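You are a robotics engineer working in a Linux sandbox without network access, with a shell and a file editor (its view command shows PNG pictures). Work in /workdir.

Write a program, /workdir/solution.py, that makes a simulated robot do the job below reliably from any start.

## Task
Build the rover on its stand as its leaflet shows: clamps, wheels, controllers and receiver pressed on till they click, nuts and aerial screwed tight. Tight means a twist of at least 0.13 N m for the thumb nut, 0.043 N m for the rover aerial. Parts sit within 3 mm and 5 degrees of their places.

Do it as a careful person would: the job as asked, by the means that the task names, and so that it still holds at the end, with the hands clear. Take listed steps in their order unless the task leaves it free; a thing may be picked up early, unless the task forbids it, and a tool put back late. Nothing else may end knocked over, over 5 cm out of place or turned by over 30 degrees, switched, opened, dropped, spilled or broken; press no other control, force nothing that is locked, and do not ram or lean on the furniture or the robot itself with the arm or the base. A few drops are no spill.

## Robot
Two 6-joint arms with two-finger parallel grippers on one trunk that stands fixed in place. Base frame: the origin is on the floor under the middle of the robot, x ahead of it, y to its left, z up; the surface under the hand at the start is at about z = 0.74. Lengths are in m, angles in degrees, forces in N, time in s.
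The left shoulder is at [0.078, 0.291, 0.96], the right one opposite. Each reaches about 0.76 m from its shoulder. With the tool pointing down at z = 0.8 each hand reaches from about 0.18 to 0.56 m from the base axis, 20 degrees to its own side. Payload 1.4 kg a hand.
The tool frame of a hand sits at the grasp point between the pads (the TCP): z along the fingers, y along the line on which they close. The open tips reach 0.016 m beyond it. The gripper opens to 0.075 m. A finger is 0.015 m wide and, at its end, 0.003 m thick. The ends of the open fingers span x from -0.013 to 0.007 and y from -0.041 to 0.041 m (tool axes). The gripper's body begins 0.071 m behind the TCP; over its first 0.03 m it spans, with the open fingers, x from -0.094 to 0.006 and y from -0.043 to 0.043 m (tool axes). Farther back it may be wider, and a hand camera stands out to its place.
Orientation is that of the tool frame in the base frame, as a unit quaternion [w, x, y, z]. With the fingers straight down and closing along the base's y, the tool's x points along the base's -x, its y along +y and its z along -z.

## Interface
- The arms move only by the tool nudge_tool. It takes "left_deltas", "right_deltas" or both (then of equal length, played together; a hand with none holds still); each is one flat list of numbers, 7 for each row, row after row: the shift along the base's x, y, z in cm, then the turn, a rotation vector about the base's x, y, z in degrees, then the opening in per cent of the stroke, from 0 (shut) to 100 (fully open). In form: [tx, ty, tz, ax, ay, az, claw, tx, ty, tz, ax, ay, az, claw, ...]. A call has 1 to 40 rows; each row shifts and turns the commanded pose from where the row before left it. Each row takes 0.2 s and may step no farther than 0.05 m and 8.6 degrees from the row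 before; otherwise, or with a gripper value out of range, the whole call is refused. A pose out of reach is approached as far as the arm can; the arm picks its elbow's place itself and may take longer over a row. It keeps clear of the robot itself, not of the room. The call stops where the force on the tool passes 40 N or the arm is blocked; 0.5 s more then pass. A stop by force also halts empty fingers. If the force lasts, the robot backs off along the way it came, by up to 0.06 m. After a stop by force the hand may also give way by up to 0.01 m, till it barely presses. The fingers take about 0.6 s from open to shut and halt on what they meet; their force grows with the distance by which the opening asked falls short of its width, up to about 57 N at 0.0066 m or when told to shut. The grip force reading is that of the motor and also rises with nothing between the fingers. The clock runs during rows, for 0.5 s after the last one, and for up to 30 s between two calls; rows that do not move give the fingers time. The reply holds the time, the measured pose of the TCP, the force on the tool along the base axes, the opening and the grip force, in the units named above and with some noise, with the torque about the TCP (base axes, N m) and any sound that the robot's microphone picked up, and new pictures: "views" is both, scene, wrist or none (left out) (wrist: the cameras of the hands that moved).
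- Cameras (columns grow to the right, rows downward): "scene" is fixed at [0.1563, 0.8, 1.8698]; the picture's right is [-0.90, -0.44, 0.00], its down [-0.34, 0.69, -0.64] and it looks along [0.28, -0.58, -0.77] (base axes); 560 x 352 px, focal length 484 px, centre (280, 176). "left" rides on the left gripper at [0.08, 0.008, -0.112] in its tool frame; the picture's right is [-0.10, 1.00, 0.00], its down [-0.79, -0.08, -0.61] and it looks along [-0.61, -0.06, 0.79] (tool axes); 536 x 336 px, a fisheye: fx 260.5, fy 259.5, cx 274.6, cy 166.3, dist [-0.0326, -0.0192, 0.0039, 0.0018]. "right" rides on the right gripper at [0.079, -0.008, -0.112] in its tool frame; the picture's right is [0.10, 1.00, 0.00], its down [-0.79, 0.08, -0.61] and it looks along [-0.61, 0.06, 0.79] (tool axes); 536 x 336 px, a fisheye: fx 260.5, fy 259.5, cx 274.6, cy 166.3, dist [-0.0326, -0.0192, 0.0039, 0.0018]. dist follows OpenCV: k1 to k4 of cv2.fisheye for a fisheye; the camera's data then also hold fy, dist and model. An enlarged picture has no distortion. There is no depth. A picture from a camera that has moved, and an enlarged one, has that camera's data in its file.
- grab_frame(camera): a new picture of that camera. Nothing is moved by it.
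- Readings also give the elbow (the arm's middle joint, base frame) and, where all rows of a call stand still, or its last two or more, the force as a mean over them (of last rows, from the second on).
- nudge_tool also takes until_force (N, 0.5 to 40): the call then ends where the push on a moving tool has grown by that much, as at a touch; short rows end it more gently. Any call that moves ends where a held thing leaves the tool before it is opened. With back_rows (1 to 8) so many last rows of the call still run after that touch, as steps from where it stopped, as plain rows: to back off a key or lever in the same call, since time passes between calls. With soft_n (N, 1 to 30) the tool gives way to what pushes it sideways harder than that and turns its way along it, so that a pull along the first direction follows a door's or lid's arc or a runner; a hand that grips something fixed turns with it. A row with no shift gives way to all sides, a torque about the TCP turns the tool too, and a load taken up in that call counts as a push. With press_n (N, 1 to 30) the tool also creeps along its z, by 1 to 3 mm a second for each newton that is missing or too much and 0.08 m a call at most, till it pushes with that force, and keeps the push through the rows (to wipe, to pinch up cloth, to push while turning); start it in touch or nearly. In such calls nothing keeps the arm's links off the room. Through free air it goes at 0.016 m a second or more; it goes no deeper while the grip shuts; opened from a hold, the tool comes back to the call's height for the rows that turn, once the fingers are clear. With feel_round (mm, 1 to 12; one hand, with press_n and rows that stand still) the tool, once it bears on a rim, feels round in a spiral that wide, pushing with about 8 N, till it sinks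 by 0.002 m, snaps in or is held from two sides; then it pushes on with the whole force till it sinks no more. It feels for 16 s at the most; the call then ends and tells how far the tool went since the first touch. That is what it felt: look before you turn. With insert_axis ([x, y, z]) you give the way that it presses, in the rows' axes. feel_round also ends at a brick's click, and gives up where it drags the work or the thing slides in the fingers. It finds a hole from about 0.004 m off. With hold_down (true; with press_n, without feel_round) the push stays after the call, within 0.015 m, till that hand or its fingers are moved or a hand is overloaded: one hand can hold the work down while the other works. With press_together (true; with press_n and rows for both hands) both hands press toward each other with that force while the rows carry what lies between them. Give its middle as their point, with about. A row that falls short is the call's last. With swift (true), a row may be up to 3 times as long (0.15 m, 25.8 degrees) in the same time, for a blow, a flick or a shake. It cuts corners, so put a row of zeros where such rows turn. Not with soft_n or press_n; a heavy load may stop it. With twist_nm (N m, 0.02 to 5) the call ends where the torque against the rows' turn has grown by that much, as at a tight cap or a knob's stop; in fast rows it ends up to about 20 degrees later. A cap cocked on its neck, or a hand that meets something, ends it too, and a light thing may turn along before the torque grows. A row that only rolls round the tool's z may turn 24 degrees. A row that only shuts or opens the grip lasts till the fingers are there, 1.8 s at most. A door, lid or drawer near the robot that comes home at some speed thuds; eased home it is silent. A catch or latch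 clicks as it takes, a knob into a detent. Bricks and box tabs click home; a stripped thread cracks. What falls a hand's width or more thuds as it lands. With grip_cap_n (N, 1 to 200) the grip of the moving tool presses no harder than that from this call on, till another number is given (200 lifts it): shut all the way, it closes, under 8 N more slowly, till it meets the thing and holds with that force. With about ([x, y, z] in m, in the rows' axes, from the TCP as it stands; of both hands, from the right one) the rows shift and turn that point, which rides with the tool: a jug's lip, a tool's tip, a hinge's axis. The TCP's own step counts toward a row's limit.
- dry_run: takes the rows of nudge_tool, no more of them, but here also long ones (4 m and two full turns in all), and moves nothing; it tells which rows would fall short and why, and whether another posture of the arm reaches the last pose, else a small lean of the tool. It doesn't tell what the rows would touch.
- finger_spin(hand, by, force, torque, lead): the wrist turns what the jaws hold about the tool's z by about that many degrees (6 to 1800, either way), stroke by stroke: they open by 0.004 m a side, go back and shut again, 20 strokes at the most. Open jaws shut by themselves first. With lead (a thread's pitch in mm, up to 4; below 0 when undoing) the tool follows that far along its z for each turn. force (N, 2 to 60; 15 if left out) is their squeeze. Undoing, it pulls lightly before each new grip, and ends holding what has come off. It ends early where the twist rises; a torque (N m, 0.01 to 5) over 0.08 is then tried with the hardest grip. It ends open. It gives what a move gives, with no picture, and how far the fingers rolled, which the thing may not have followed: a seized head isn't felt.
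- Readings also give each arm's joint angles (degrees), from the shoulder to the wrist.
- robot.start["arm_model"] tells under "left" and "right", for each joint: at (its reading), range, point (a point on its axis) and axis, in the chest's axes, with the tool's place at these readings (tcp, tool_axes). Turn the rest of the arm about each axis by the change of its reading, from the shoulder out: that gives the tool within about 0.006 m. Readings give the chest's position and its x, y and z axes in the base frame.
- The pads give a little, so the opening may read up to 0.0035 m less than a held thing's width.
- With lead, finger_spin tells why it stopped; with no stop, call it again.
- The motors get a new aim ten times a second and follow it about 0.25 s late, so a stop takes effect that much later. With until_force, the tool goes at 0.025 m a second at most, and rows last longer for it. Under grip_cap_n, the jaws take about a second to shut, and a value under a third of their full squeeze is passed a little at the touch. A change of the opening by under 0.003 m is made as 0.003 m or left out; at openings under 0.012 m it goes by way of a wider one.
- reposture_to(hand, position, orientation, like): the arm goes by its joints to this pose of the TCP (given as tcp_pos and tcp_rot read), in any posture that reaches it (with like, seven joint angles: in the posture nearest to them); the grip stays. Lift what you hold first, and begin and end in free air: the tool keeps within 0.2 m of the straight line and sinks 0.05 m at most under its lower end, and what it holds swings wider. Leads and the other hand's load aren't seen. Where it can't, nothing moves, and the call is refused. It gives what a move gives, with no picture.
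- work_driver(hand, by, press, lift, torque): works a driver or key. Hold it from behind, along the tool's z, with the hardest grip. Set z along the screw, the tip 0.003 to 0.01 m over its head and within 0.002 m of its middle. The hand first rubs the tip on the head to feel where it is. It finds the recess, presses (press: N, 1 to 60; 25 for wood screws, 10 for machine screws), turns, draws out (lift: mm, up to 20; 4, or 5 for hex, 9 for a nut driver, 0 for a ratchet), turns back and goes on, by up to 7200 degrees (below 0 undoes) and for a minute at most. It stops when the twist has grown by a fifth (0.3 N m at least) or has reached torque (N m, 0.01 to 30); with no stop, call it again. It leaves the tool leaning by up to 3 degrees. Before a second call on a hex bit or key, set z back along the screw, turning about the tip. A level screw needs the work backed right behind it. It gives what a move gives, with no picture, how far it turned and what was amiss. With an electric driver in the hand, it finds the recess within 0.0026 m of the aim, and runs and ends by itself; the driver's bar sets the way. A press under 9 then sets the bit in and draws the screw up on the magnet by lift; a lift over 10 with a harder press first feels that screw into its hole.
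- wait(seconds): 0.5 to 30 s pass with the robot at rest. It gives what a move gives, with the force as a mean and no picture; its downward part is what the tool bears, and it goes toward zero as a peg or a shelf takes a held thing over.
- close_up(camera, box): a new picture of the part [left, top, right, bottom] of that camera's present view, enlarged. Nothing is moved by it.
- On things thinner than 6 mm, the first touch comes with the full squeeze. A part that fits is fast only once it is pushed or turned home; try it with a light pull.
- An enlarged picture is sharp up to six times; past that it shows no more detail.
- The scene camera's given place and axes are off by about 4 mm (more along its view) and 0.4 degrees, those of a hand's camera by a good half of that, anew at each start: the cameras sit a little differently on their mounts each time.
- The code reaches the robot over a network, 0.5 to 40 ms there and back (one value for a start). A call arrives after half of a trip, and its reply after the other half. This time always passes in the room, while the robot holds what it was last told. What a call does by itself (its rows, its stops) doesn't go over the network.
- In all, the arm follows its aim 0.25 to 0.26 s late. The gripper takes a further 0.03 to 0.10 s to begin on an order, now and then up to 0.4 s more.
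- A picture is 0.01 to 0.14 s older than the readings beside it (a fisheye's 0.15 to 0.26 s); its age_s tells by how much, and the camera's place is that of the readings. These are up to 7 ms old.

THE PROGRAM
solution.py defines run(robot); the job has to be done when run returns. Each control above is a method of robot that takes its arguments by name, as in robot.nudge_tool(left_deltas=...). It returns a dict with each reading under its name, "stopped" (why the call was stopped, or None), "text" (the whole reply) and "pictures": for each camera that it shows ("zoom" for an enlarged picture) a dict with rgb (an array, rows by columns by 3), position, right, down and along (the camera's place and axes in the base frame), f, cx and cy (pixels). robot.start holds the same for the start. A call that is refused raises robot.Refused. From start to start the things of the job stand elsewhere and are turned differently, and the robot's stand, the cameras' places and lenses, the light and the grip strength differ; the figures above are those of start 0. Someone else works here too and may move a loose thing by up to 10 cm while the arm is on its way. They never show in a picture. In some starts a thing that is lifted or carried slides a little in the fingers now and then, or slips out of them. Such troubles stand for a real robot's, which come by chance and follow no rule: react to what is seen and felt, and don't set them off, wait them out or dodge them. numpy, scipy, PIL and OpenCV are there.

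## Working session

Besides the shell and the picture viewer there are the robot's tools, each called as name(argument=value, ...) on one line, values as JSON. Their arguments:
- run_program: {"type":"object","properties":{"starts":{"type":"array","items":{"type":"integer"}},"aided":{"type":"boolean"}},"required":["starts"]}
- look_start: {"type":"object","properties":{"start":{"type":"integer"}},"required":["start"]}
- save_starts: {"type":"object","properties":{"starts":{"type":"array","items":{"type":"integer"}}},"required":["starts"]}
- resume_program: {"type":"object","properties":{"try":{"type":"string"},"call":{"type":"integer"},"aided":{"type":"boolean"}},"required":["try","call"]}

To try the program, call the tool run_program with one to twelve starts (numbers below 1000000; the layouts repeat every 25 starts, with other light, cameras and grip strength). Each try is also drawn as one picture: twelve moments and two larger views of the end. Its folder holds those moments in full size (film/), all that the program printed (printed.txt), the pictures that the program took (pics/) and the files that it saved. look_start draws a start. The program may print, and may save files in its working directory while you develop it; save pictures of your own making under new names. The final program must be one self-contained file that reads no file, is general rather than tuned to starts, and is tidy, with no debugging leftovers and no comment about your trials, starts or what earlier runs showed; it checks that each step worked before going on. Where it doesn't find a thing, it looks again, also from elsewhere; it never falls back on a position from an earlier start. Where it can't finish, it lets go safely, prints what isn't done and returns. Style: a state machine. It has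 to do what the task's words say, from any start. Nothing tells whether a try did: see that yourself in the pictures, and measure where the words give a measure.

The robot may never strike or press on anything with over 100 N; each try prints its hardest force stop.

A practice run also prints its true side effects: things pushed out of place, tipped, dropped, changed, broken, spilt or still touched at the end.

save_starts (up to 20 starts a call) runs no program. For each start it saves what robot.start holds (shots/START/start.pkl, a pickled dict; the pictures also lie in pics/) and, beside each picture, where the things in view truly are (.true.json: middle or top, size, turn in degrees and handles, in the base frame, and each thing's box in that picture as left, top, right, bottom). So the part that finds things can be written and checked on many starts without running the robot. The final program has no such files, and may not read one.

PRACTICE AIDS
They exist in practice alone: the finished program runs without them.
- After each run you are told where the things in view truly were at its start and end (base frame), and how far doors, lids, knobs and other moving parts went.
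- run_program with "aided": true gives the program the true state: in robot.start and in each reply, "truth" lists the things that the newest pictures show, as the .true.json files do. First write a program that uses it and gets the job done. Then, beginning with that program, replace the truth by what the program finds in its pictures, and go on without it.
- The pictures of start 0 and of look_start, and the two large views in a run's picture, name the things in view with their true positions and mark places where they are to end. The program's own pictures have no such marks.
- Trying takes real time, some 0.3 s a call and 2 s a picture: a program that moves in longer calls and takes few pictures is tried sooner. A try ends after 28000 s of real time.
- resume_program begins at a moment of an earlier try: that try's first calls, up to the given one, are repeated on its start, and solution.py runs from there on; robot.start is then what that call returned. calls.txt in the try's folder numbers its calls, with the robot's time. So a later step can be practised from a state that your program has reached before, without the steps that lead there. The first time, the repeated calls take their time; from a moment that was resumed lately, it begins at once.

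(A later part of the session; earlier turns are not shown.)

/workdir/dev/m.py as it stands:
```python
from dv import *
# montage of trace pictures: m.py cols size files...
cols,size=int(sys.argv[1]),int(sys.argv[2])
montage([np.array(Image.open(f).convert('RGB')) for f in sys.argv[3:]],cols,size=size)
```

```bash
cd /workdir; for n in 3 4; do echo == $n; grep -v "see \(rack\|wheel\|nut\|holder\|battery\|controller\)" runs/015_start$n/log.txt | sed -n '19,200p' | cut -c1-330; done
```

```text
== 3
[49 99s]   see chassis found 0.75 surprise 0.4 moved [-0.02 -0.01 -0.04  0.14  0.32 -0.17]
[49 99s] calibrated 8 [-0.26  0.03  0.44  0.41  0.13  0.33 -0.41 -0.19 -0.   -5.72 12.43  0.94 -0.11 -0.24 -0.   -0.15  0.2  -2.48]
[49 99s] ROUTE motor left 5.0 False 1.29 [524.75 208.7  749.84] 1.38
[52 110s]   see clamp found 0.98 surprise 1.4 moved [ 0.07  0.44  0.03 -0.85  2.99 -0.09]
[52 110s]   see motor found 0.79 surprise 2.8 moved [ 0.14  0.28 -0.49 -0.09  1.27 -1.26]
[52 110s] inspect True
[55 114s]   see motor found 0.89 surprise 0.4 moved [-0.02 -0.15  0.17 -0.23  0.88 -0.3 ]
[59 120s]    grip 4.0 for 5.0 [-0.08  0.02  0.05  0.34  0.13 -0.12]
[62 123s]   see motor found 0.93 surprise 3.1 moved [-0.26  0.34 -0.08 -0.78 -0.64 -0.01]
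[64 127s]   see motor found 0.87 surprise 1.3 moved [ 1.28  0.58 -0.01  0.14  0.17 -0.67]
[64 127s]   see chassis found 0.79 surprise 9.2 moved [ 0.05  0.04 -0.04  2.16 -0.58  1.54]
[66 129s]   see motor found 0.89 surprise 0.3 moved [-1.18  0.01 -0.16 -0.22 -0.24  0.45]
[66 129s]   see chassis found 0.87 surprise 6.1 moved [ 0.08  0.03 -0.07 -1.18  1.26  0.06]
[66 129s]    method plain
[71 134s]      hover 21.29 [0.58 0.89]
[72 135s]      advance 15.42 [0.9  1.31]
[73 136s]      advance 7.68 [0.76 1.21]
[74 138s]      advance -0.37 [0.52 0.59]
[75 138s]   see motor found 0.88 surprise 0.8 moved [0.81 0.33 0.36 0.12 0.3  0.17]
[75 138s]   see chassis found 0.79 surprise 10.6 moved [ 0.06  0.04  0.23 -1.28  1.35 -0.11]
[75 138s]    INSERTED plain -0.02 [ 0.01 -0.09] [-0.15 -0.89  0.23  0.02 -0.09  0.01]
[81 144s]   see chassis found 0.75 surprise 10.2 moved [-0.01  0.05  0.31 -1.11  0.93  0.08]
[81 144s]   see motor found 0.85 surprise 3.0 moved [-1.28  0.32  1.76  1.74 -2.02  0.84]
[81 144s] RESULT motor [-0.18  0.48  2.3  -0.09 -0.13  0.19] 0.85
[81 144s]    TRUTH {'name': 'gear motor', 'centre': [0.349, 0.1, 0.75], 'yaw': 85.0, 'tilt': 90, 'foot_top_z': [0.74, 0.76]}
[81 144s]    TRUTH {'name': 'gear motor', 'centre': [0.387, -0.129, 0.75], 'yaw': 82.0, 'tilt': 90, 'foot_top_z': [0.74, 0.76]}
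[81 144s]    TRUTH {'name': 'gear motor', 'centre': [0.611, 0.061, 0.783], 'yaw': 19.0, 'tilt': 90, 'foot_top_z': [0.773, 0.793]}
[81 144s]    TRUTH {'name': 'gear motor', 'centre': [0.47, -0.152, 0.75], 'yaw': 60.0, 'tilt': 90, 'foot_top_z': [0.74, 0.76]}
[81 144s]    TRUTH {'name': 'rover deck', 'centre': [0.492, -0.45, 0.747], 'yaw': -154.0, 'tilt': 0, 'foot_top_z': [0.74, 0.755]}
[81 144s]    TRUTH {'name': 'motor clamp', 'centre': [0.442, 0.224, 0.748], 'yaw': -145.0, 'tilt': 90, 'foot_top_z': [0.74, 0.756]}
[81 144s]    TRUTH {'name': 'motor clamp', 'centre': [0.579, -0.237, 0.753], 'yaw': 98.0, 'tilt': 90, 'foot_top_z': [0.745, 0.761]}
[81 144s]    TRUTH {'name': 'motor controller', 'centre': [0.644, -0.144, 0.748], 'yaw': 145.0, 'tilt': 0, 'foot_top_z': [0.74, 0.757]}
[81 144s]    TRUTH {'name': 'motor controller', 'centre': [0.48, 0.115, 0.748], 'yaw': -38.0, 'tilt': 0, 'foot_top_z': [0.74, 0.757]}
[81 144s] ROUTE motor right 5.0 False 2.39 [ 381.78 -115.99  749.78] 1.2
[84 155s]   see motor found 0.87 surprise 5.3 moved [-0.41  0.28 -0.25 -3.41 -2.15 -1.9 ]
[84 155s]   see motor found 0.76 surprise 7.1 moved [-0.38  0.17 -0.1  -3.86 -1.72 -2.31]
[84 155s] inspect True
[87 159s]   see motor found 0.93 surprise 2.7 moved [-0.17 -0.17 -0.33  0.54 -1.03 -1.36]
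[92 166s]    grip 6.0 for 5.0 [-0.07 -0.05 -0.18  1.03  0.87  0.41]
[95 169s]   see motor found 0.93 surprise 4.0 moved [-0.34  0.13  1.31 -0.39  0.39 -0.06]
[97 175s]   see motor found 0.85 surprise 2.1 moved [-0.36  0.73  0.29  0.29  0.04 -0.49]
[97 175s]   see chassis found 0.75 surprise 13.6 moved [ 0.11 -0.    0.51  0.21  0.38  1.35]
[99 177s]   see motor found 0.91 surprise 0.8 moved [ 0.53  0.43  0.13 -0.19  0.09  0.22]
[99 177s]   see chassis found 0.78 surprise 11.5 moved [-0.05 -0.02  0.48 -0.94 -0.33  0.3 ]
[99 177s]    method plain
[104 183s]      hover 18.57 [-0.85  2.61]
[105 184s]      advance 9.07 [-0.14  1.67]
[107 186s]      advance 8.16 [ 0.33 -0.26]
[108 186s]   see motor found 0.89 surprise 0.6 moved [ 0.01  0.27 -0.12  0.3   0.07  0.07]
[108 186s]   see chassis found 0.7 surprise 30.7 moved [-0.24  0.14  0.62 -0.88 -0.37 -1.78]
[108 186s]    INSERTED plain 10.3 [ 0.36 -0.38] [  0.39   0.26   0.17 -10.31   0.37  -0.32]
[108 186s]    method feel
[109 204s]      felt t: 203.7
left_tcp_pos: [0.1595, 0.3005, 1.0829]
left_tcp_rot: [0.301, -0.001, 0.953, 0.0]
left_wrist_force: [-0.3, -0.9, 1.3]
left_mean force: [0.2, -0.56, 0.56]
left_torque: [0.01, 0.0, 0.0]
left_grip_width: 0.0108
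left_finger_force: 0.0
left_joint angles: [-0.2, -50.4, 0.0, 109.8, 85.4, 90.0, -0.1]
left_elbow: [-0.1229, 0.299, 1.1279]
right_tcp_pos: [0.6116, -0.0326, 0.7995]
right_tcp_rot: [-0.058, 0.677, 0.701, 0.215]
right_wrist_force: [-9.2, -6.1, 11.4]
right_mean force: [-2.24, -3.57, 9.78]
right_torque: [0.01, -0.07, -0.03]
right_grip_width: 0.006
right_finger_force: 28.9
right_joint angles: [17.5, 72.1, 0.0, 40.3, 48.3, 72.6, 108.4]
right_elbow: [0.3191, -0.2179, 1.041]
right joints allow a turn about the tool's z of: [0.0, -20.0]
the right tool went since the first touch: [0.0021, -0.0002, -0.0027]
chest position: [-0.0004, 0.0, 0.9598]
chest axes: [[1.0, 0.0, 0.0003], [0.0, 1.0, 0.0001], [-0.0003, -0.0001, 1.0]]
[110 204s]      resync 203.7 9.63 [ 2.94 -1.37] [-5.5 -1.7  1.9]
[111 204s]   see motor found 0.88 surprise 4.9 moved [ 0.48 -0.12  1.65 -0.78  0.14  0.33]
[111 204s]   see chassis found 0.67 surprise 25.1 moved [ 0.    0.24  0.68 -1.85  2.39 -0.31]
[111 204s]    INSERTED feel 8.93 [ 0.34 -1.56] [-2.35  2.48  0.96 -8.93  1.53 -0.33]
[111 204s]    method plain
[116 210s]      hover 19.84 [-1.14  2.12]
[117 211s]      advance 11.54 [-0.91  1.98]
[119 214s]      advance 9.03 [-1.42  0.09]
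[121 216s]      advance 9.38 [-1.06 -0.7 ]
[122 216s]   see motor found 0.85 surprise 0.9 moved [ 1.14  0.12 -0.31  0.16 -0.24  0.41]
[122 216s]   see chassis found 0.74 surprise 35.1 moved [-0.2   0.09  0.73 -1.59  0.58 -1.73]
[122 216s]    INSERTED plain 10.99 [ 0.19 -0.72] [  0.23   1.46   0.43 -10.99   0.71  -0.15]
[122 216s]    method feel
[123 233s]      felt t: 233.4
left_tcp_pos: [0.1594, 0.3005, 1.0828]
left_tcp_rot: [0.301, -0.001, 0.953, 0.0]
left_wrist_force: [0.8, -0.8, 0.7]
left_mean force: [0.12, -0.36, 0.27]
left_torque: [0.03, 0.01, 0.04]
left_grip_width: 0.0108
left_finger_force: 0.0
left_joint angles: [-0.2, -50.4, 0.0, 109.8, 85.4, 90.0, -0.1]
left_elbow: [-0.1229, 0.299, 1.128]
right_tcp_pos: [0.6102, -0.0324, 0.799]
right_tcp_rot: [-0.043, 0.685, 0.692, 0.224]
right_wrist_force: [-5.3, -4.5, 10.1]
right_mean force: [-1.67, -3.48, 9.66]
right_torque: [0.12, -0.03, 0.02]
right_grip_width: 0.006
right_finger_force: 28.4
right_joint angles: [17.9, 68.3, 0.0, 48.5, 42.0, 74.1, 110.4]
right_elbow: [0.3121, -0.218, 1.0582]
right joints allow a turn about the tool's z of: [0.0, -40.0]
the right tool went since the first touch: [0.0013, -0.0006, -0.0033]
chest position: [-0.0003, 0.0, 0.9598]
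chest axes: [[1.0, 0.0, 0.0002], [0.0, 1.0, 0.0001], [-0.0002, -0.0001, 1.0]]
[124 234s]      resync 233.4 9.54 [ 1.17 -1.87] [-13.8  -3.6   3.1]
[125 234s]   see motor found 0.85 surprise 3.9 moved [ 0.76  0.55  1.35 -0.74 -0.01  0.9 ]
[125 234s]   see chassis found 0.52 surprise 14.6 moved [-0.    0.23  0.47 -1.75  2.11  0.03]
[125 234s]    INSERTED feel 9.08 [-0.11 -1.49] [-1.8   3.83  1.9  -9.09  1.46  0.11]
[125 234s] TROUBLE Traceback (most recent call last):
  File "solution.py", line 61, in run
    w.insert(f)
    ~~~~~~~~^^^
  File "/workdir/src/h_skills.py", line 168, in insert
    raise Trouble(f'the {place.name} does not go into its seat')
d_arms.Trouble: the motor does not go into its seat

== 4
[53 105s]   see chassis found 0.68 surprise 16.8 moved [ 0.01 -0.03 -0.04  2.27  1.71  0.98]
[53 105s] calibrated 7 [-0.7  -0.22 -0.01  4.5  -2.06  1.83 -0.8   0.3  -0.   20.96 -9.02 -3.59 -0.01 -0.03  0.01  0.3  -0.05 -2.29]
[53 105s] ROUTE motor left 5.0 False 1.35 [427.35 111.04 749.87] 1.13
[56 116s]   see receiver found 0.76 surprise 15.1 moved [ 0.81 -0.24 -1.24 -1.85  2.71  2.7 ]
[56 116s]   see motor found 0.83 surprise 1.0 moved [ 0.15  0.07 -0.21 -1.47 -0.21 -0.76]
[56 116s]   see motor found 0.73 surprise 3.0 moved [ 0.14 -0.1  -0.99 -1.34  0.52 -1.36]
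[56 116s] inspect True
[59 120s]   see motor found 0.82 surprise 1.7 moved [-0.13  0.12  0.25  0.09  0.16 -1.01]
[66 129s]    grip 3.9 for 5.0 [-0.08  0.27 -0.11 -0.32 -0.28  0.23]
[69 132s]   see motor found 0.87 surprise 4.5 moved [ 0.21 -0.03 -0.4  -1.   -1.04  0.69]
[71 135s]   see motor found 0.84 surprise 0.6 moved [ 0.07  0.2  -0.05 -0.28 -0.36  0.16]
[71 135s]   see chassis found 0.69 surprise 3.8 moved [-0.04  0.23 -0.06 -1.49  0.26 -0.27]
[73 137s]   see motor found 0.88 surprise 0.7 moved [-0.11  0.09  0.22  0.45  0.28 -0.05]
[73 137s]   see chassis found 0.81 surprise 1.1 moved [ 0.09  0.12 -0.   -0.37  0.03  0.08]
[73 137s]    method plain
[75 139s]      hover 20.89 [-0.05  0.15]
[76 140s]      advance 15.89 [1.03 0.9 ]
[78 143s]      advance 15.12 [1.51 1.  ]
[79 143s]   see motor found 0.86 surprise 0.1 moved [-0.65 -0.01 -0.04 -0.02 -0.14  0.48]
[79 143s]   see chassis found 0.77 surprise 7.1 moved [ 0.2   0.08  0.01 -0.26  1.68 -0.77]
[79 143s]    INSERTED plain 16.35 [-0.24  0.99] [  0.38   0.31  -0.07 -16.35   1.01  -0.2 ]
[79 143s]    method feel
[80 147s]    ! nudge_tool sound: None stopped: stopped in row 3 (left hand): it sank and bears again, or is held from two sides; the commanded pose is now the measured one
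[80 147s]      felt t: 146.6
left_tcp_pos: [0.4882, 0.086, 0.7941]
left_tcp_rot: [-0.009, -0.704, 0.71, 0.006]
left_wrist_force: [0.6, -1.3, 0.7]
left_mean force: [-1.05, 0.64, 6.83]
left_torque: [0.0, 0.06, -0.01]
left_grip_width: 0.0039
left_finger_force: 28.6
left_joint angles: [21.4, 52.2, 0.0, 71.9, 57.0, 89.3, 110.9]
left_elbow: [0.273, 0.2169, 1.1221]
right_tcp_pos: [0.1634, -0.2993, 1.0829]
right_tcp_rot: [0.301, -0.001, 0.954, 0.001]
right_wrist_force: [0.2, -0.1, -0.2]
right_mean force: [0.13, -0.15, 0.58]
right_torque: [0.03, 0.02, -0.01]
right_grip_width: 0.0745
right_finger_force: 0.1
right_joint angles: [0.5, -49.6, 0.0, 109.8, 84.8, 90.1, 0.3]
right_elbow: [-0.1208, -0.301, 1.131]
left joints allow a turn about the tool's z of: [230.0, 0.0]
the left tool went since the first touch: [0.001, 0.0003, -0.0125]
chest position: [0.0001, 0.0, 0.96]
chest axes: [[1.0, 0.0, 0.0], [0.0, 1.0, 0.0], [0.0, 0.0, 1.0]]
stopped in row 3 (left hand): it sank and bears again, or is held from two sides; the commanded pose is now the measured one
[81 147s]      resync 146.6 5.02 [-1.52 -0.03] [-0.6  0.  -1.6]
[82 147s]   see motor found 0.77 surprise 1.7 moved [-2.57 -0.04 -0.15 -0.3   0.09  1.98]
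[82 147s]   see chassis found 0.76 surprise 4.1 moved [ 0.04  0.11 -0.25 -0.22 -0.03  0.26]
[82 147s]    INSERTED feel 6.17 [-0.42  0.37] [ 0.3   3.08 -0.12 -6.17  0.38 -0.42]
[82 147s]    method plain
[85 152s]      hover 22.37 [-0.13  0.43]
[86 153s]      advance 15.94 [-0.21  0.44]
[87 154s]      advance 8.33 [0.   1.25]
[88 155s]      advance 4.14 [-0.18 -0.53]
[90 157s]      advance 3.27 [ 0.42 -0.37]
[91 157s]   see motor found 0.75 surprise 0.3 moved [ 0.69 -0.08  0.31  0.15  0.18 -0.24]
[91 157s]   see chassis found 0.75 surprise 8.5 moved [ 0.1   0.05 -0.19 -0.49  1.3  -0.52]
[91 157s]    INSERTED plain 3.81 [-0.72 -0.85] [-0.42 -0.76 -0.34 -3.81 -0.85 -0.71]
[97 164s]   see chassis found 0.77 surprise 4.1 moved [ 0.07  0.13 -0.24 -0.49 -0.1   0.16]
[97 164s]   see motor found 0.68 surprise 0.9 moved [ 0.12 -1.03  0.29  0.12 -1.36  0.59]
[97 164s] RESULT motor [ 0.98 -1.32  0.51  0.68 -0.81  4.35] 0.68
[97 164s]    TRUTH {'name': 'gear motor', 'centre': [0.489, 0.06, 0.787], 'yaw': -3.0, 'tilt': 89, 'foot_top_z': [0.772, 0.801]}
[97 164s]    TRUTH {'name': 'gear motor', 'centre': [0.574, -0.158, 0.75], 'yaw': 83.0, 'tilt': 90, 'foot_top_z': [0.74, 0.76]}
[97 164s]    TRUTH {'name': 'gear motor', 'centre': [0.517, 0.161, 0.75], 'yaw': 107.0, 'tilt': 90, 'foot_top_z': [0.74, 0.76]}
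[97 164s]    TRUTH {'name': 'gear motor', 'centre': [0.507, -0.172, 0.75], 'yaw': 63.0, 'tilt': 90, 'foot_top_z': [0.74, 0.76]}
[97 164s]    TRUTH {'name': 'rover deck', 'centre': [0.585, -0.388, 0.747], 'yaw': -97.0, 'tilt': 0, 'foot_top_z': [0.74, 0.755]}
[97 164s]    TRUTH {'name': 'motor clamp', 'centre': [0.72, 0.424, 0.748], 'yaw': -152.0, 'tilt': 90, 'foot_top_z': [0.74, 0.756]}
[97 164s]    TRUTH {'name': 'motor clamp', 'centre': [0.319, -0.202, 0.748], 'yaw': 87.0, 'tilt': 90, 'foot_top_z': [0.74, 0.756]}
[97 164s]    TRUTH {'name': 'motor controller', 'centre': [0.371, -0.354, 0.748], 'yaw': 104.0, 'tilt': 0, 'foot_top_z': [0.74, 0.757]}
[97 164s]    TRUTH {'name': 'motor controller', 'centre': [0.659, -0.18, 0.748], 'yaw': 118.0, 'tilt': 0, 'foot_top_z': [0.74, 0.757]}
[97 164s] ROUTE motor right 5.0 False 1.78 [ 578.26 -164.01  749.78] 1.09
[100 176s]   see motor found 0.8 surprise 1.4 moved [-0.02  0.3  -0.74 -0.32 -2.32 -0.82]
[100 176s]   see motor found 0.76 surprise 2.9 moved [-0.09  0.15 -0.5   0.03 -2.38 -1.45]
[100 176s] inspect True
[103 180s]   see motor found 0.86 surprise 2.3 moved [-0.11 -0.25  0.22  0.02  1.66 -0.88]
[106 185s]    grip 5.9 for 5.0 [ 0.04 -0.02 -0.11 -0.85  0.69 -0.59]
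[109 188s]   see motor found 0.9 surprise 2.9 moved [-0.09 -0.56 -0.85  0.36 -0.91 -0.02]
[111 191s]   see motor found 0.82 surprise 2.1 moved [ 0.26 -0.5  -0.21 -0.44  0.03 -0.22]
[111 191s]   see chassis found 0.76 surprise 12.3 moved [-0.04  0.1  -0.49 -0.31 -2.34 -0.5 ]
[113 193s]   see motor found 0.86 surprise 0.2 moved [-0.04 -0.04  0.09  0.19 -0.01  0.12]
[113 193s]   see chassis found 0.75 surprise 5.8 moved [-0.09  0.1  -0.33 -0.34 -0.6  -0.  ]
[113 193s]    method plain
[118 198s]      hover 21.22 [-0.76  0.9 ]
[119 200s]      advance 15.29 [-1.06  1.37]
[121 202s]      advance 13.96 [-0.93 -1.17]
[123 204s]      advance 10.71 [-0.65 -1.03]
[125 206s]      advance 10.59 [1.1 0. ]
[126 206s]   see motor found 0.81 surprise 0.4 moved [-0.18  0.09  0.27 -0.2  -0.29  0.16]
[126 206s]   see chassis found 0.78 surprise 13.8 moved [-0.09  0.09  0.17 -2.23  1.01 -1.55]
[126 206s]    INSERTED plain 12.26 [-0.11 -1.71] [ -0.03  -0.11  -0.18 -12.26   1.69   0.14]
[126 206s]    method feel
[127 224s]      felt t: 224.4
left_tcp_pos: [0.161, 0.3021, 1.0848]
left_tcp_rot: [0.301, -0.001, 0.954, 0.0]
left_wrist_force: [-0.2, -1.6, 0.2]
left_mean force: [0.35, -0.43, 0.53]
left_torque: [-0.01, -0.01, 0.02]
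left_grip_width: 0.0109
left_finger_force: 0.0
left_joint angles: [-3.0, -49.6, 0.0, 109.1, 85.6, 88.3, -2.3]
left_elbow: [-0.1211, 0.2912, 1.1308]
right_tcp_pos: [0.4846, -0.0197, 0.807]
right_tcp_rot: [-0.033, 0.691, 0.716, 0.093]
right_wrist_force: [-0.6, -3.5, 11.1]
right_mean force: [-1.67, -3.05, 9.88]
right_torque: [0.01, 0.02, 0.08]
right_grip_width: 0.0059
right_finger_force: 28.9
right_joint angles: [26.7, 48.8, 0.0, 78.0, 44.3, 82.9, 115.1]
right_elbow: [0.2551, -0.2021, 1.1341]
right joints allow a turn about the tool's z of: [0.0, -240.0]
the right tool went since the first touch: [0.0002, 0.0005, -0.0009]
chest position: [-0.0001, -0.0001, 0.96]
chest axes: [[1.0, 0.0, 0.0002], [0.0, 1.0, 0.0001], [-0.0002, -0.0001, 1.0]]
[128 225s]      resync 224.4 13.85 [ 2.68 -2.67] [ 2.8  0.9 -0.8]
[129 225s]   see motor found 0.84 surprise 2.9 moved [0.05 0.03 0.81 0.25 0.23 0.06]
[129 225s]   see chassis found 0.79 surprise 13.6 moved [ 0.01  0.14  0.11 -1.03  3.31  0.06]
[129 225s]    INSERTED feel 12.44 [ 0.58 -2.05] [  0.49  -0.03   0.91 -12.44   2.02  -0.58]
[129 225s]    method plain
[131 228s]      hover 21.29 [-0.41 -0.06]
[132 229s]      advance 12.18 [-1.41  2.46]
[134 232s]      advance 10.61 [-1.79  0.45]
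[136 234s]      advance 10.85 [-0.94  0.86]
[137 234s]   see motor found 0.83 surprise 0.1 moved [-0.32 -0.04  0.02 -0.15  0.14 -0.26]
[137 234s]   see chassis found 0.73 surprise 9.1 moved [-0.04  0.08  0.12 -0.78  1.6  -1.48]
[137 234s]    INSERTED plain 12.13 [0.59 1.16] [ -0.14  -0.17  -0.42 -12.13  -1.18  -0.58]
[137 234s]    method feel
[138 252s]      felt t: 251.5
left_tcp_pos: [0.161, 0.302, 1.0848]
left_tcp_rot: [0.301, -0.001, 0.954, 0.0]
left_wrist_force: [-0.4, -0.3, 0.7]
left_mean force: [0.22, -0.32, 0.4]
left_torque: [0.01, -0.02, 0.02]
left_grip_width: 0.0109
left_finger_force: 0.0
left_joint angles: [-3.0, -49.7, 0.0, 109.2, 85.6, 88.3, -2.3]
left_elbow: [-0.1211, 0.2912, 1.1308]
right_tcp_pos: [0.4819, -0.02, 0.8069]
right_tcp_rot: [-0.049, 0.694, 0.712, 0.095]
right_wrist_force: [1.3, -2.6, 10.6]
right_mean force: [-1.13, -3.01, 9.89]
right_torque: [-0.03, 0.16, 0.03]
right_grip_width: 0.0059
right_finger_force: 28.5
right_joint angles: [26.2, 48.7, 0.0, 78.5, 44.4, 81.1, 115.5]
right_elbow: [0.256, -0.2039, 1.134]
right joints allow a turn about the tool's z of: [0.0, -240.0]
the right tool went since the first touch: [-0.0003, -0.0003, -0.0002]
chest position: [-0.0001, -0.0001, 0.96]
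chest axes: [[1.0, 0.0, 0.0002], [0.0, 1.0, 0.0001], [-0.0002, -0.0001, 1.0]]
[139 252s]      resync 251.5 13.27 [1.94 1.25] [-5.7 -3.1  1.7]
[140 252s]   see motor found 0.84 surprise 0.1 moved [ 0.21 -0.09  0.15 -0.11  0.08  0.3 ]
[140 252s]   see chassis found 0.75 surprise 12.3 moved [-0.    0.13  0.13 -1.19  3.04 -0.44]
[140 252s]    INSERTED feel 12.63 [0.38 0.87] [  1.06   1.23  -0.41 -12.63  -0.89  -0.38]
[140 252s] TROUBLE Traceback (most recent call last):
  File "solution.py", line 61, in run
    w.insert(f)
    ~~~~~~~~^^^
  File "/workdir/src/h_skills.py", line 168, in insert
    raise Trouble(f'the {place.name} does not go into its seat')
d_arms.Trouble: the motor does not go into its seat
```

```bash
cd /workdir/runs; python ../dev/m.py 3 520 015_start3/tr/0108_motor.jpg 015_start3/tr/0108_chassis.jpg 015_start3/tr/0075_motor.jpg 015_start4/tr/0126_motor.jpg 015_start4/tr/0126_chassis.jpg 015_start4/tr/0097_motor.jpg; for n in 9; do echo == $n; grep -v "see \(rack\|nut\|holder\|battery\|controller\|chassis\|motor\)\|TRUTH\|^left\|^right\|^chest" 015_start$n/log.txt | sed -n '3,200p' | cut -c1-230; done
```

```text
== 9
[36 71s]   see fingers found 0.54 surprise 0.9 moved [ 0.07  0.01  0.06 -0.75  1.11  1.03]
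[52 101s] calibrated 8 [ 0.06 -0.02  0.06 -0.07  0.71 -3.15 -0.2   0.06  0.   -1.32  1.8  -0.37  0.06 -0.1  -0.01  0.23 -0.17 -2.59]
[52 101s] ROUTE motor right 5.0 False 0.87 [ 547.64 -255.29  749.85] 0.81
[54 106s]   see wheel found 0.79 surprise 0.5 moved [ 1.06 -0.36 -0.44 -0.19 -2.95  0.72]
[54 106s]   see wheel found 0.6 surprise 1.5 moved [-1.16 -0.22 -4.61  0.37 -0.97 -2.15]
[54 106s] inspect True
[61 116s]    grip 3.8 for 5.0 [-0.01  0.63 -0.21 -2.94  0.13 -1.41]
[68 128s]    method plain
[73 133s]      hover 21.06 [-0.14  0.36]
[74 134s]      advance 16.4 [-0.42  0.13]
[75 136s]      advance 10.64 [-0.16  0.08]
[76 137s]      advance 4.22 [-0.13  0.06]
[77 138s]      advance 0.46 [ 0.11 -0.11]
[78 138s]    INSERTED plain 0.37 [-0.22  0.57] [-0.16  0.23  0.14 -0.57 -0.37 -0.22]
[84 144s] RESULT motor [ 0.08  0.26  0.87 -2.59 -0.97  0.21] 0.87
[84 144s] ROUTE motor right 5.0 False 2.68 [512.99  65.13 749.95] 0.66
[86 151s]   see wheel found 0.62 surprise 1.4 moved [ 2.18  0.23  0.68  0.44 -0.2  -0.93]
[86 151s]   see wheel found 0.76 surprise 27.7 moved [  4.57   0.87  -1.31   6.68  11.55 -10.18]
[86 151s]   see clamp found 1.0 surprise 1.1 moved [ 0.42 -0.04 -0.34  0.28  1.42  0.03]
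[86 151s] inspect True
[93 161s]    grip 3.8 for 5.0 [ 0.29 -0.57 -0.11  1.34  0.91  0.83]
[100 173s]    method plain
[105 178s]      hover 20.43 [-1.13  2.55]
[106 179s]      advance 15.7 [-0.63 -0.29]
[107 180s]      advance 12.42 [-0.26 -0.46]
[108 182s]      advance 5.74 [0.28 0.43]
[109 183s]      advance -0.2 [0.21 0.17]
[110 183s]    INSERTED plain 0.2 [0.1  0.17] [-0.03  0.14  0.23 -0.17  0.2  -0.1 ]
[116 189s] RESULT motor [ 0.    1.62  0.02 -0.4  -0.1   0.21] 0.89
[116 189s] ROUTE clamp left 8.4 False 0.37 [431.59 204.86 747.88] 0.03
[119 200s]   see clamp found 0.91 surprise 1.4 moved [ 0.12  0.33  0.17 -1.07  0.08  0.4 ]
[119 200s] inspect True
[122 203s]   see clamp found 0.01 surprise 0.5 moved [ 0.01 -0.    1.15 -0.    0.68  0.  ]
[122 203s] TROUBLE Traceback (most recent call last):
  File "solution.py", line 56, in run
    w.take(c.arm,c.take)
    ~~~~~~^^^^^^^^^^^^^^
  File "/workdir/src/h_skills.py", line 67, in take
    raise Trouble(f'the {thing.name} is not where it was')
d_arms.Trouble: the clamp is not where it was

[122 203s] ROUTE wheel left 20.0 False 0.97 [519.84 137.43 771.29] 0.22
[124 208s]   see wheel found 0.87 surprise 4.9 moved [-0.46  0.95  0.49  0.34  2.92 -3.18]
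[124 208s] inspect True
[127 212s]   see wheel found 0.87 surprise 1.5 moved [ 0.87 -0.09  0.12  1.39  0.98 -2.22]
[134 220s]    grip 19.2 for 20.0 [-0.14 -0.15  0.04  0.26  0.04 -0.03]
[137 222s]   see wheel found 0.71 surprise 4.8 moved [-0.68 -0.53  0.13  1.75 -0.18 -1.07]
[139 226s]   see wheel found 0.81 surprise 16.3 moved [ 0.65 -5.92  0.03  3.64 -0.26  3.46]
[141 228s]   see wheel found 0.81 surprise 2.3 moved [-0.28  0.11  0.16 -0.74  0.44  0.69]
[141 228s]    method plain
[146 234s]      hover 11.74 [-0.92 -1.85]
[148 236s]      advance 5.74 [-0.7   2.05]
[150 238s]      advance 5.34 [-1.03  2.33]
[151 238s]   see wheel found 0.84 surprise 0.5 moved [ 0.09  0.26 -0.02 -0.56 -0.01  0.49]
[151 238s]    INSERTED plain 4.9 [-0.21  2.62] [ 0.8  -0.18  0.28  0.21 -2.62  4.9 ]
[152 240s]      press 4 [0.94 0.17 0.09 0.29 4.04 0.09] [0.99 3.21 0.81]
[153 242s]      press 9 [ 0.59  0.14  0.12 -0.04  1.37  0.99] [-6.29 15.53 -0.69]
[154 244s]    ! nudge_tool sound: None stopped: stopped in row 5 (left hand): the arm was blocked; the commanded pose is now the measured one
[154 244s]      press 14 [ 4.06  0.82 -0.05 -3.8  11.76 -1.08] [ 0.82 12.52  0.5 ]
[155 245s] CLICK False
[160 250s]   see wheel found 0.84 surprise 7.7 moved [-0.84 -0.15  0.25  0.62 -4.31 -4.97]
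[160 250s] RESULT wheel [-0.62  0.61  0.67 -1.25 -0.87 -4.14] 0.84
[168 265s]      press 4 [ -3.86  -2.17  -2.15  22.58 -24.67  23.39] [0.63 2.57 0.63]
[171 271s] POKE False
[172 271s]   see wheel found 0.23 surprise 6.1 moved [ 0.46 -0.27 -1.29  1.67 -2.68 -5.17]
[172 271s] RESULT wheel [ 0.46 -0.27 -1.29  1.67 -2.68 -5.17] 0.23
[172 271s] ROUTE wheel right 20.0 False 0.86 [ 530.51 -379.45  769.47] 0.38
[175 281s]   see wheel found 0.81 surprise 8.2 moved [-0.99 -0.08  1.94 -3.37  1.33  4.81]
[175 281s] inspect True
[178 284s]   see wheel found 0.84 surprise 2.9 moved [-0.43  0.01  1.37 -0.38  0.12 -4.15]
[181 288s]    grip 19.4 for 20.0 [-0.1   0.01  0.19 -0.55 -0.07  0.19]
[184 291s]   see wheel found 0.82 surprise 8.2 moved [ 0.07 -3.36  0.32  3.15 -0.1  -0.67]
[186 294s]   see wheel found 0.87 surprise 2.9 moved [ 0.61 -2.81 -0.01  1.86  0.25  0.88]
[188 296s]   see wheel found 0.85 surprise 2.9 moved [-0.04  1.74  0.4  -1.92 -0.1  -0.63]
[188 296s]    method plain
[193 301s]      hover 11.89 [ 1.66 -0.53]
[195 303s]      advance 3.88 [-0.63  0.16]
[197 306s]      advance 3.64 [0.07 1.92]
[198 306s]   see wheel found 0.76 surprise 0.3 moved [ 0.22 -0.18 -0.07 -0.16  0.17 -0.11]
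[198 306s]    INSERTED plain 4.51 [0.01 1.94] [ 0.32 -0.9   0.32  0.01 -1.94  4.51]
[199 308s]      press 4 [-0.37  0.25  0.32 -0.58 -3.67  0.33] [-6.59 -6.49 -0.7 ]
[200 309s]      press 9 [-0.02  0.23  0.35 -0.54 -1.36  0.3 ] [ 1.1  -9.3  -0.13]
[201 311s]      press 14 [ 0.31  0.22  0.38 -0.84  0.79  0.46] [  3.63 -12.71   0.44]
[202 312s]      press 19 [ 0.64  0.21  0.53 -1.33  3.3   0.63] [  0.03 -18.45   0.05]
[203 314s]    ! nudge_tool sound: None stopped: stopped in row 5 (right hand): the arm was blocked; the commanded pose is now the measured one
[203 314s]      press 24 [-3.2   1.03  1.33 -6.49 -4.81 -0.11] [  5.46 -22.49   0.69]
[204 316s] CLICK False
[209 320s]   see wheel found 0.38 surprise 15.2 moved [ 2.02  0.11  1.69 -2.41  3.42 -9.02]
[209 320s] RESULT wheel [ 3.2   1.48  0.66 -8.47  1.32 -8.23] 0.38
[217 334s]      press 4 [ 3.56  3.41  3.61  3.   20.83  4.56] [-4.48 -1.07  0.43]
[218 335s]      press 9 [ 3.92  3.88  3.83  2.28 23.21  5.6 ] [ 0.16 -6.94 -0.12]
[221 340s] POKE False
[222 340s]   see wheel found 0.27 surprise 7.5 moved [-1.37  0.15 -0.69 -2.45  1.91 -6.3 ]
[222 340s] RESULT wheel [-1.37  0.15 -0.69 -2.45  1.91 -6.3 ] 0.27
```

View /tmp/a.png

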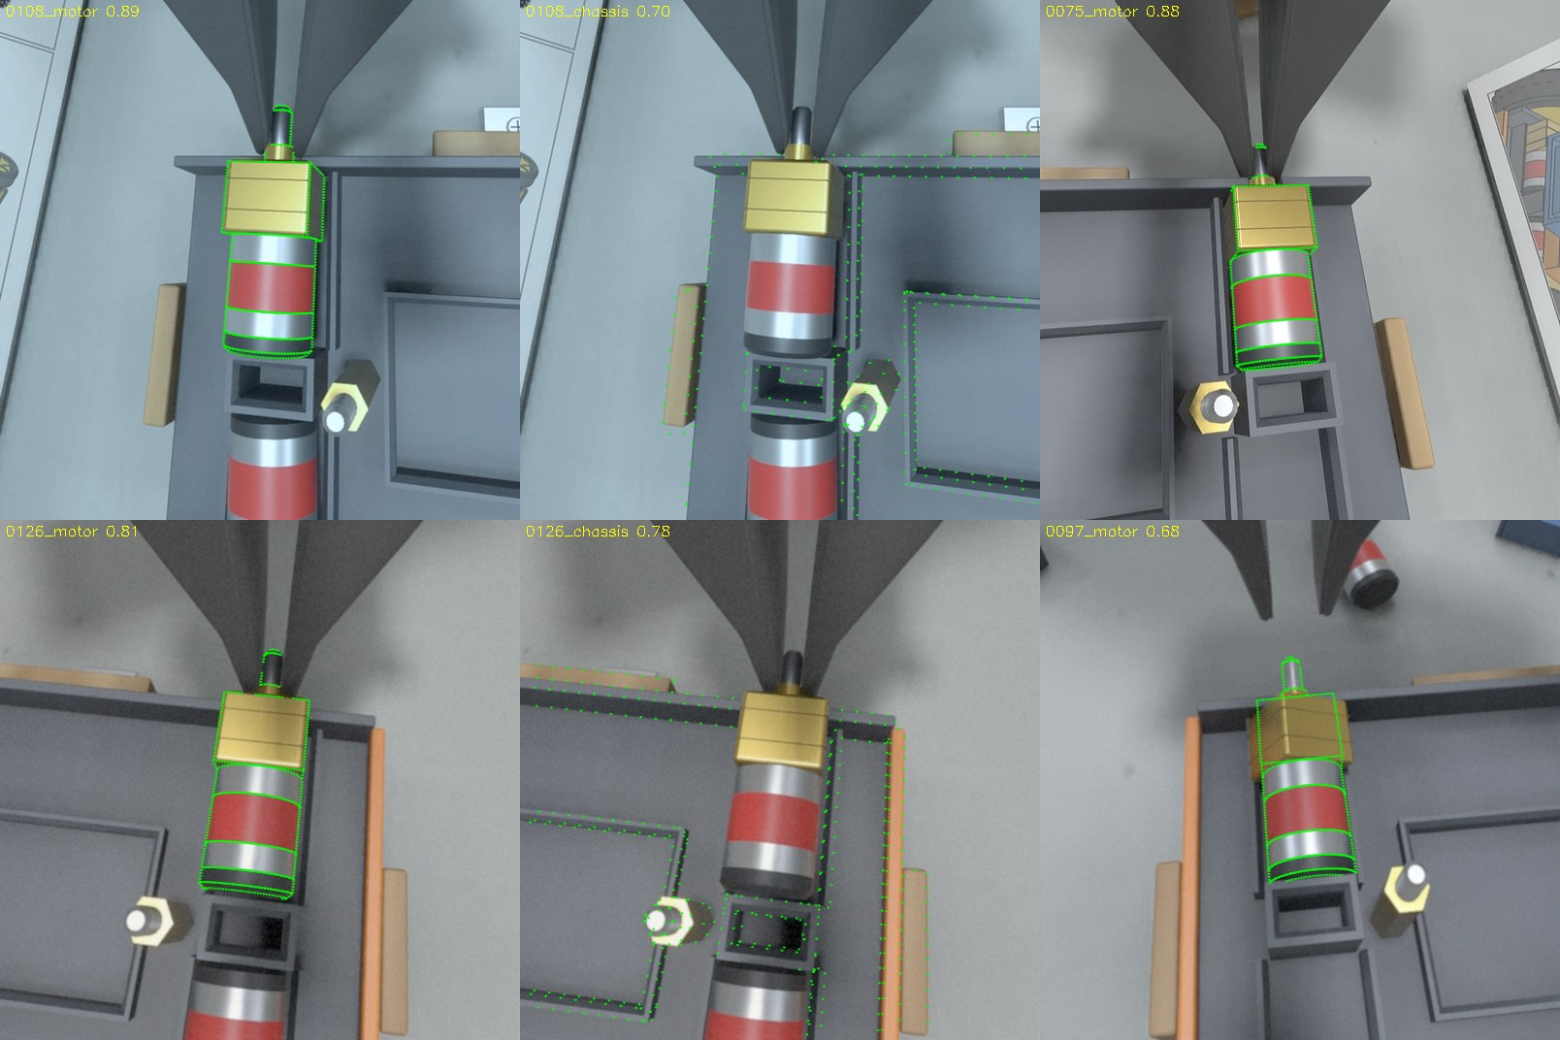

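```bash
cd /workdir/runs; for n in 8 2; do echo == $n; grep -v "see \(rack\|holder\|chassis\|motor\|wheel\|clamp\|fingers\)\|TRUTH\|^left\|^right\|^chest\|^  File\|^    ~\|^    w\.\|^    raise\|^Trace\|^$" 015_start$n/log.txt | sed -n '3,200p' | cut -c1-200; done
```

```text
== 8
[49 99s] ROUTE battery right 34.8 False 0.44 [ 684.07 -261.73  739.72] 0.16
[51 102s]   see battery found 0.99 surprise 3.9 moved [-0.12 -0.04  0.23  0.39 -3.88  1.6 ]
[51 102s] inspect True
[54 105s]   see battery found 0.99 surprise 4.6 moved [-0.15 -0.13 -0.17  0.95 -1.97  1.62]
[60 112s]    grip 34.2 for 34.8 [ 0.02  0.28  0.01 -0.72 -0.64  0.01]
[63 115s]   see battery found 0.96 surprise 0.6 moved [ 0.07  0.67  0.25 -0.78 -0.07 -0.1 ]
[65 118s]   see battery found 0.87 surprise 1.0 moved [-0.29  0.7  -0.24 -0.39 -0.07  0.67]
[67 120s]   see battery found 0.88 surprise 0.8 moved [ 0.36  0.55  0.26 -0.12  0.22 -0.49]
[67 120s]    method tip
[73 127s]      dipped [2.02 2.65 1.89]
[74 128s]      cornered [ 0.14 -1.78  2.73]
[75 130s]      flat [-0.16 -0.46  0.45  1.27 -4.67  1.25]
[76 132s]      twisted [-0.34 -0.35  0.27  1.23 -3.35  0.54]
[77 132s]   see battery found 0.93 surprise 0.5 moved [-0.16 -1.99 -0.1   0.38 -0.07 -0.03]
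[77 132s]    INSERTED tip 1.73 [0.15 0.74] [-0.1   1.79  0.01  0.75 -0.16  1.73]
[83 138s]   see battery found 0.9 surprise 1.4 moved [ 0.02  1.09 -0.27  0.02 -2.05  0.08]
[83 138s] RESULT battery [ 0.05 -0.67  0.03 -1.43  0.25  1.57] 0.9
[83 138s] ROUTE deck right 52.1 True 1.74 [ 451.12 -544.92  739.88] 2.99
[85 146s]   see deck found 0.53 surprise 9.1 moved [ -0.85  -0.6    0.81  -2.1  -12.58   0.9 ]
[85 146s] inspect True
[88 151s]   see deck found 0.68 surprise 4.2 moved [-0.6  -0.26 -0.91 -1.3  -1.23  1.68]
[91 155s]    grip 51.1 for 52.1 [-0.04 -0.02  0.08 -0.07  0.29  0.46]
[94 158s]   see deck found 0.69 surprise 0.4 moved [-0.19  0.21 -0.04 -0.38  0.13  0.18]
[96 164s]   see deck found 0.68 surprise 0.3 moved [-0.33 -0.23 -0.05  0.19  0.11  0.02]
[103 173s] ROUTE deck right 52.1 False 0.27 [ 438.9  -531.39  741.49] 0.07
[105 181s]   see deck found 0.72 surprise 4.3 moved [-0.61  0.42 -0.07 -1.81 -0.8   1.42]
[105 181s] inspect True
[108 184s]   see deck found 0.71 surprise 6.9 moved [-0.77  0.58 -0.    0.79  0.69  1.65]
[113 190s]    grip 51.0 for 52.1 [-0.03 -0.22 -0.05  2.35 -0.56 -0.02]
[116 193s]   see deck found 0.6 surprise 0.7 moved [ 0.22  0.21 -0.24 -0.41 -0.41 -0.1 ]
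[118 201s]   see deck found 0.68 surprise 1.3 moved [-0.2   0.13  0.01  0.99  0.04 -0.33]
[120 203s]   see deck found 0.63 surprise 1.7 moved [-0.32 -0.27  0.05 -1.09 -0.05  0.36]
[120 203s]    method plain
[125 209s]      hover 12.39 [ 0.75 -1.93]
[127 211s]      advance 11.21 [-0.73  0.11]
[128 211s]   see deck found 0.66 surprise 0.8 moved [ 0.18  0.15  0.03  0.81  0.   -0.24]
[128 211s]    INSERTED plain 12.22 [ 0.01 -2.7 ] [ 0.27  0.3  -0.16  2.68  0.03 12.23]
[128 211s]    method feel
[129 229s]      felt t: 228.9
the right tool went since the first touch: [-0.0004, 0.0003, -0.0008]
[130 230s]      resync 228.9 13.3 [ 1.96 -6.04] [-5.5 -2.3  0.1]
[131 230s]   see deck found 0.41 surprise 6.5 moved [ 0.21  3.38  0.12  0.49 -0.34  1.73]
[131 230s]   see deck found 0.6 surprise 1.4 moved [-0.09  8.92 -0.16 -0.49 -0.66 -0.19]
[131 230s]    INSERTED feel 12.3 [-0.   -5.16] [ 2.   -0.03 -1.6   5.17  0.03 12.3 ]
[131 230s]    method plain
[136 236s]      hover 12.24 [ 0.25 -0.99]
[138 238s]      advance 10.45 [-0.08 -0.44]
[140 240s]      advance 10.73 [ 0.83 -0.9 ]
[141 240s]   see deck found 0.69 surprise 3.0 moved [ 0.59  0.03  0.6  -0.01  0.74 -0.06]
[141 240s]    INSERTED plain 11.66 [ 1.51 -0.68] [ 0.53 -0.34  0.64  0.66  1.51 11.66]
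[141 240s]    method feel
[142 251s]    ! nudge_tool sound: None stopped: stopped in row 3 (right hand): it sank and bears again, or is held from two sides; the commanded pose is now the measured one
[142 251s]      felt t: 251.1
the right tool went since the first touch: [0.0, -0.0003, -0.0118]
stopped in row 3 (right hand): it sank and bears again, or is held from two sides; the commanded pose is now the measured one
[143 252s]      resync 251.1 1.38 [-0.81 -2.33] [-0.3  0.3  0.2]
[144 252s]   see deck found 0.7 surprise 0.7 moved [ 0.15  2.18  0.15 -0.24 -0.09  0.05]
[144 252s]    INSERTED feel 0.21 [ 0.82 -0.34] [-0.21  0.1   0.01  0.33  0.83  0.21]
[150 258s]   see deck found 0.68 surprise 0.3 moved [ 0.06 -0.26  0.02 -0.26  0.88  0.85]
[150 258s] RESULT deck [-0.17 -0.02  0.05  0.54  0.76  0.24] 0.68
[150 258s] ROUTE controller right 26.9 False 0.78 [ 485.09 -198.21  739.98] 0.19
[152 263s]   see aerial found 0.83 surprise 0.1 moved [-0.06  0.09 -0.14  0.75  1.85 -0.43]
[152 263s]   see receiver found 0.94 surprise 1.2 moved [ 0.03  0.08 -3.69 -0.64  2.78  0.71]
[152 263s]   see controller found 0.0 surprise 0.0 moved [0. 0. 0. 0. 0. 0.]
[152 263s]   see controller found 0.74 surprise 0.5 moved [-0.05  0.01  3.08 -1.79 -2.07  0.21]
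[152 263s] inspect True
[155 267s]   see controller found 0.92 surprise 0.4 moved [ 0.14 -0.01 -0.53 -0.61 -0.27  0.16]
[159 272s]    grip 29.5 for 26.9 [-0.09 -0.03 -0.02  0.59  0.9  -0.27]
[161 275s] TROUBLE Traceback (most recent call last):
    self.pinch(arm, hold, thing.pose @ tool_in_part, thing.pose @ likeness, way)
d_arms.Trouble: the fingers missed the controller
[161 275s] ROUTE controller right 26.9 False 0.77 [ 482.69 -200.56  740.16] 0.26
[163 277s]   see controller found 0.0 surprise 0.0 moved [0. 0. 0. 0. 0. 0.]
[163 277s]   see controller found 0.75 surprise 0.4 moved [-0.06 -0.15  0.54  0.64  0.38 -0.1 ]
[163 277s] inspect True
[166 281s]   see controller found 0.93 surprise 0.5 moved [ 0.2  -0.13 -0.4  -0.22  0.27  0.16]
[170 286s]    grip 29.5 for 26.9 [-0.04 -0.24  0.02  0.2  -0.18 -0.16]
[172 289s] TROUBLE Traceback (most recent call last):
    self.pinch(arm, hold, thing.pose @ tool_in_part, thing.pose @ likeness, way)
d_arms.Trouble: the fingers missed the controller
[172 289s] ROUTE receiver left 34.0 True 0.89 [547.41 300.97 740.71] 1.45
[175 298s]   see receiver found 0.86 surprise 23.7 moved [ 1.14 -0.77  2.9  -1.48  4.96  3.37]
[175 298s] inspect True
[178 302s]   see receiver found 0.86 surprise 18.9 moved [ 1.24 -0.58  0.14  0.72  0.19  3.66]
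[182 307s]    grip 32.8 for 34.0 [-0.11  0.2   0.03 -0.23  0.06  0.4 ]
[185 310s]   see receiver found 0.83 surprise 0.5 moved [-0.05 -0.08  0.11 -0.05  0.31  0.41]
[187 316s]   see receiver found 0.83 surprise 1.1 moved [ 0.08  0.07  0.08  0.03 -0.95  0.33]
[194 325s] ROUTE receiver right 34.0 False 0.87 [441.48  27.18 742.18] 0.08
[197 334s]   see nut found 0.0 surprise 0.0 moved [0. 0. 0. 0. 0. 0.]
[197 334s]   see receiver found 0.86 surprise 17.4 moved [-1.4   0.01  0.19  2.11  1.11  1.46]
[197 334s] inspect True
[200 337s]   see receiver found 0.82 surprise 17.6 moved [ 1.16  0.18 -0.13 -0.39 -0.43  2.62]
[205 343s]    grip 32.9 for 34.0 [-0.16 -0.19 -0.07  0.9  -1.35  0.09]
[208 346s]   see receiver found 0.83 surprise 3.6 moved [ 0.09  0.16  0.11 -0.09 -1.    1.54]
[210 350s]   see receiver found 0.82 surprise 4.7 moved [ 0.12  3.68 -0.07 -2.38 -0.08  0.27]
[210 350s]   see deck found 0.56 surprise 4.1 moved [ 0.06 -0.13 -0.18 -1.21 -0.09 -0.05]
[212 353s]   see receiver found 0.91 surprise 4.7 moved [-0.12 -2.63  0.13 -0.27  0.18  1.79]
[212 353s]   see deck found 0.59 surprise 2.1 moved [-0.11  0.14 -0.24  0.58 -0.82  0.13]
[212 353s]    method tip
[218 361s]      dipped [-4.36  8.26  3.17]
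[219 362s]      cornered [3.65 0.61 4.89]
[220 364s]      flat [0.12 0.18 0.27 3.29 3.34 6.  ]
[221 366s]      twisted [ 0.69 -0.08  0.18  2.11  5.03  1.57]
[222 366s]   see receiver found 0.83 surprise 4.8 moved [-0.01 -0.85  0.01  1.78 -0.14 -1.36]
[222 366s]   see deck found 0.36 surprise 1.7 moved [-0.05 -0.19  0.11 -0.58  0.39 -0.04]
[222 366s]    INSERTED tip 0.51 [ 1.5  -2.64] [-0.03  0.03 -0.05  1.49  2.65  0.51]
[223 368s]      press 4 [ 0.08 -0.27 -0.05 -0.37 -0.08  0.98] [-1.47 -0.17  3.32]
[224 370s]      press 9 [-0.15  0.55  0.07 -2.45 -0.67 -6.31] [-1.19 -0.4   7.16]
[225 371s]      press 14 [-0.02  0.55  0.05 -3.18 -0.67 -7.3 ] [-3.22 -1.44 11.41]
[226 373s]      press 19 [-0.02  0.68  0.01 -3.7  -0.7  -8.38] [ 2.49  1.74 15.77]
[227 374s]      press 24 [-0.24  1.13 -0.06 -4.65 -1.2  -9.72] [-1.7  -0.11 20.2 ]
[228 376s]      press 29 [ -0.46   1.72  -0.01  -6.69  -1.97 -12.43] [ 0.68  0.54 25.63]
[229 377s] CLICK False
[234 382s]   see deck found 0.73 surprise 3.2 moved [ 0.06  0.03  0.09 -0.89 -0.86  0.1 ]
[234 382s]   see receiver found 0.53 surprise 5.4 moved [-0.12  0.63  0.05  1.86 -0.37  6.28]
[234 382s] RESULT receiver [-0.14  1.42  0.2  -4.86 -0.52  4.99] 0.53
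[236 385s]   see deck found 0.77 surprise 3.8 moved [ 0.01 -0.04  0.11 -1.04 -0.78 -0.24]
[239 390s]      press 4 [-0.38  1.39 -0.25 -5.43 -2.45 -6.8 ] [-0.55 -0.24  2.05]
[240 392s]      press 9 [-0.49  1.26 -0.24 -6.14 -3.17 -8.4 ] [0.33 0.16 6.99]
[243 396s] POKE False
[244 396s]   see deck found 0.58 surprise 8.7 moved [ 0.03  0.07 -0.66 -0.75 -0.74  0.85]
[244 396s]   see receiver found 0.67 surprise 31.5 moved [-0.54  9.71 -0.52 -3.73 -0.73  5.21]
[244 396s] RESULT receiver [-0.54  9.71 -0.52 -3.73 -0.73  5.21] 0.67
== 2
[49 99s] ROUTE deck right 52.1 False 4.41 [ 726.6  -530.81  740.11] 3.42
[51 107s]   see deck found 0.7 surprise 7.0 moved [-0.83 -0.18 -0.12  1.85 -2.64  2.82]
[51 107s] inspect True
[51 107s] TROUBLE Traceback (most recent call last):
           ^^^^^
AttributeError: 'NoneType' object has no attribute 'arm'
[51 107s] TROUBLE Traceback (most recent call last):
    t0=time.process_time(); c=w.route(loose,p); t=c.take.thing
                                                  ^^^^^^
AttributeError: 'NoneType' object has no attribute 'take'
[51 107s] TROUBLE Traceback (most recent call last):
    t0=time.process_time(); c=w.route(loose,p); t=c.take.thing
                                                  ^^^^^^
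AttributeError: 'NoneType' object has no attribute 'take'
[51 107s] TROUBLE Traceback (most recent call last):
    t0=time.process_time(); c=w.route(loose,p); t=c.take.thing
                                                  ^^^^^^
AttributeError: 'NoneType' object has no attribute 'take'
[51 107s] TROUBLE Traceback (most recent call last):
    t0=time.process_time(); c=w.route(loose,p); t=c.take.thing
                                                  ^^^^^^
AttributeError: 'NoneType' object has no attribute 'take'
```

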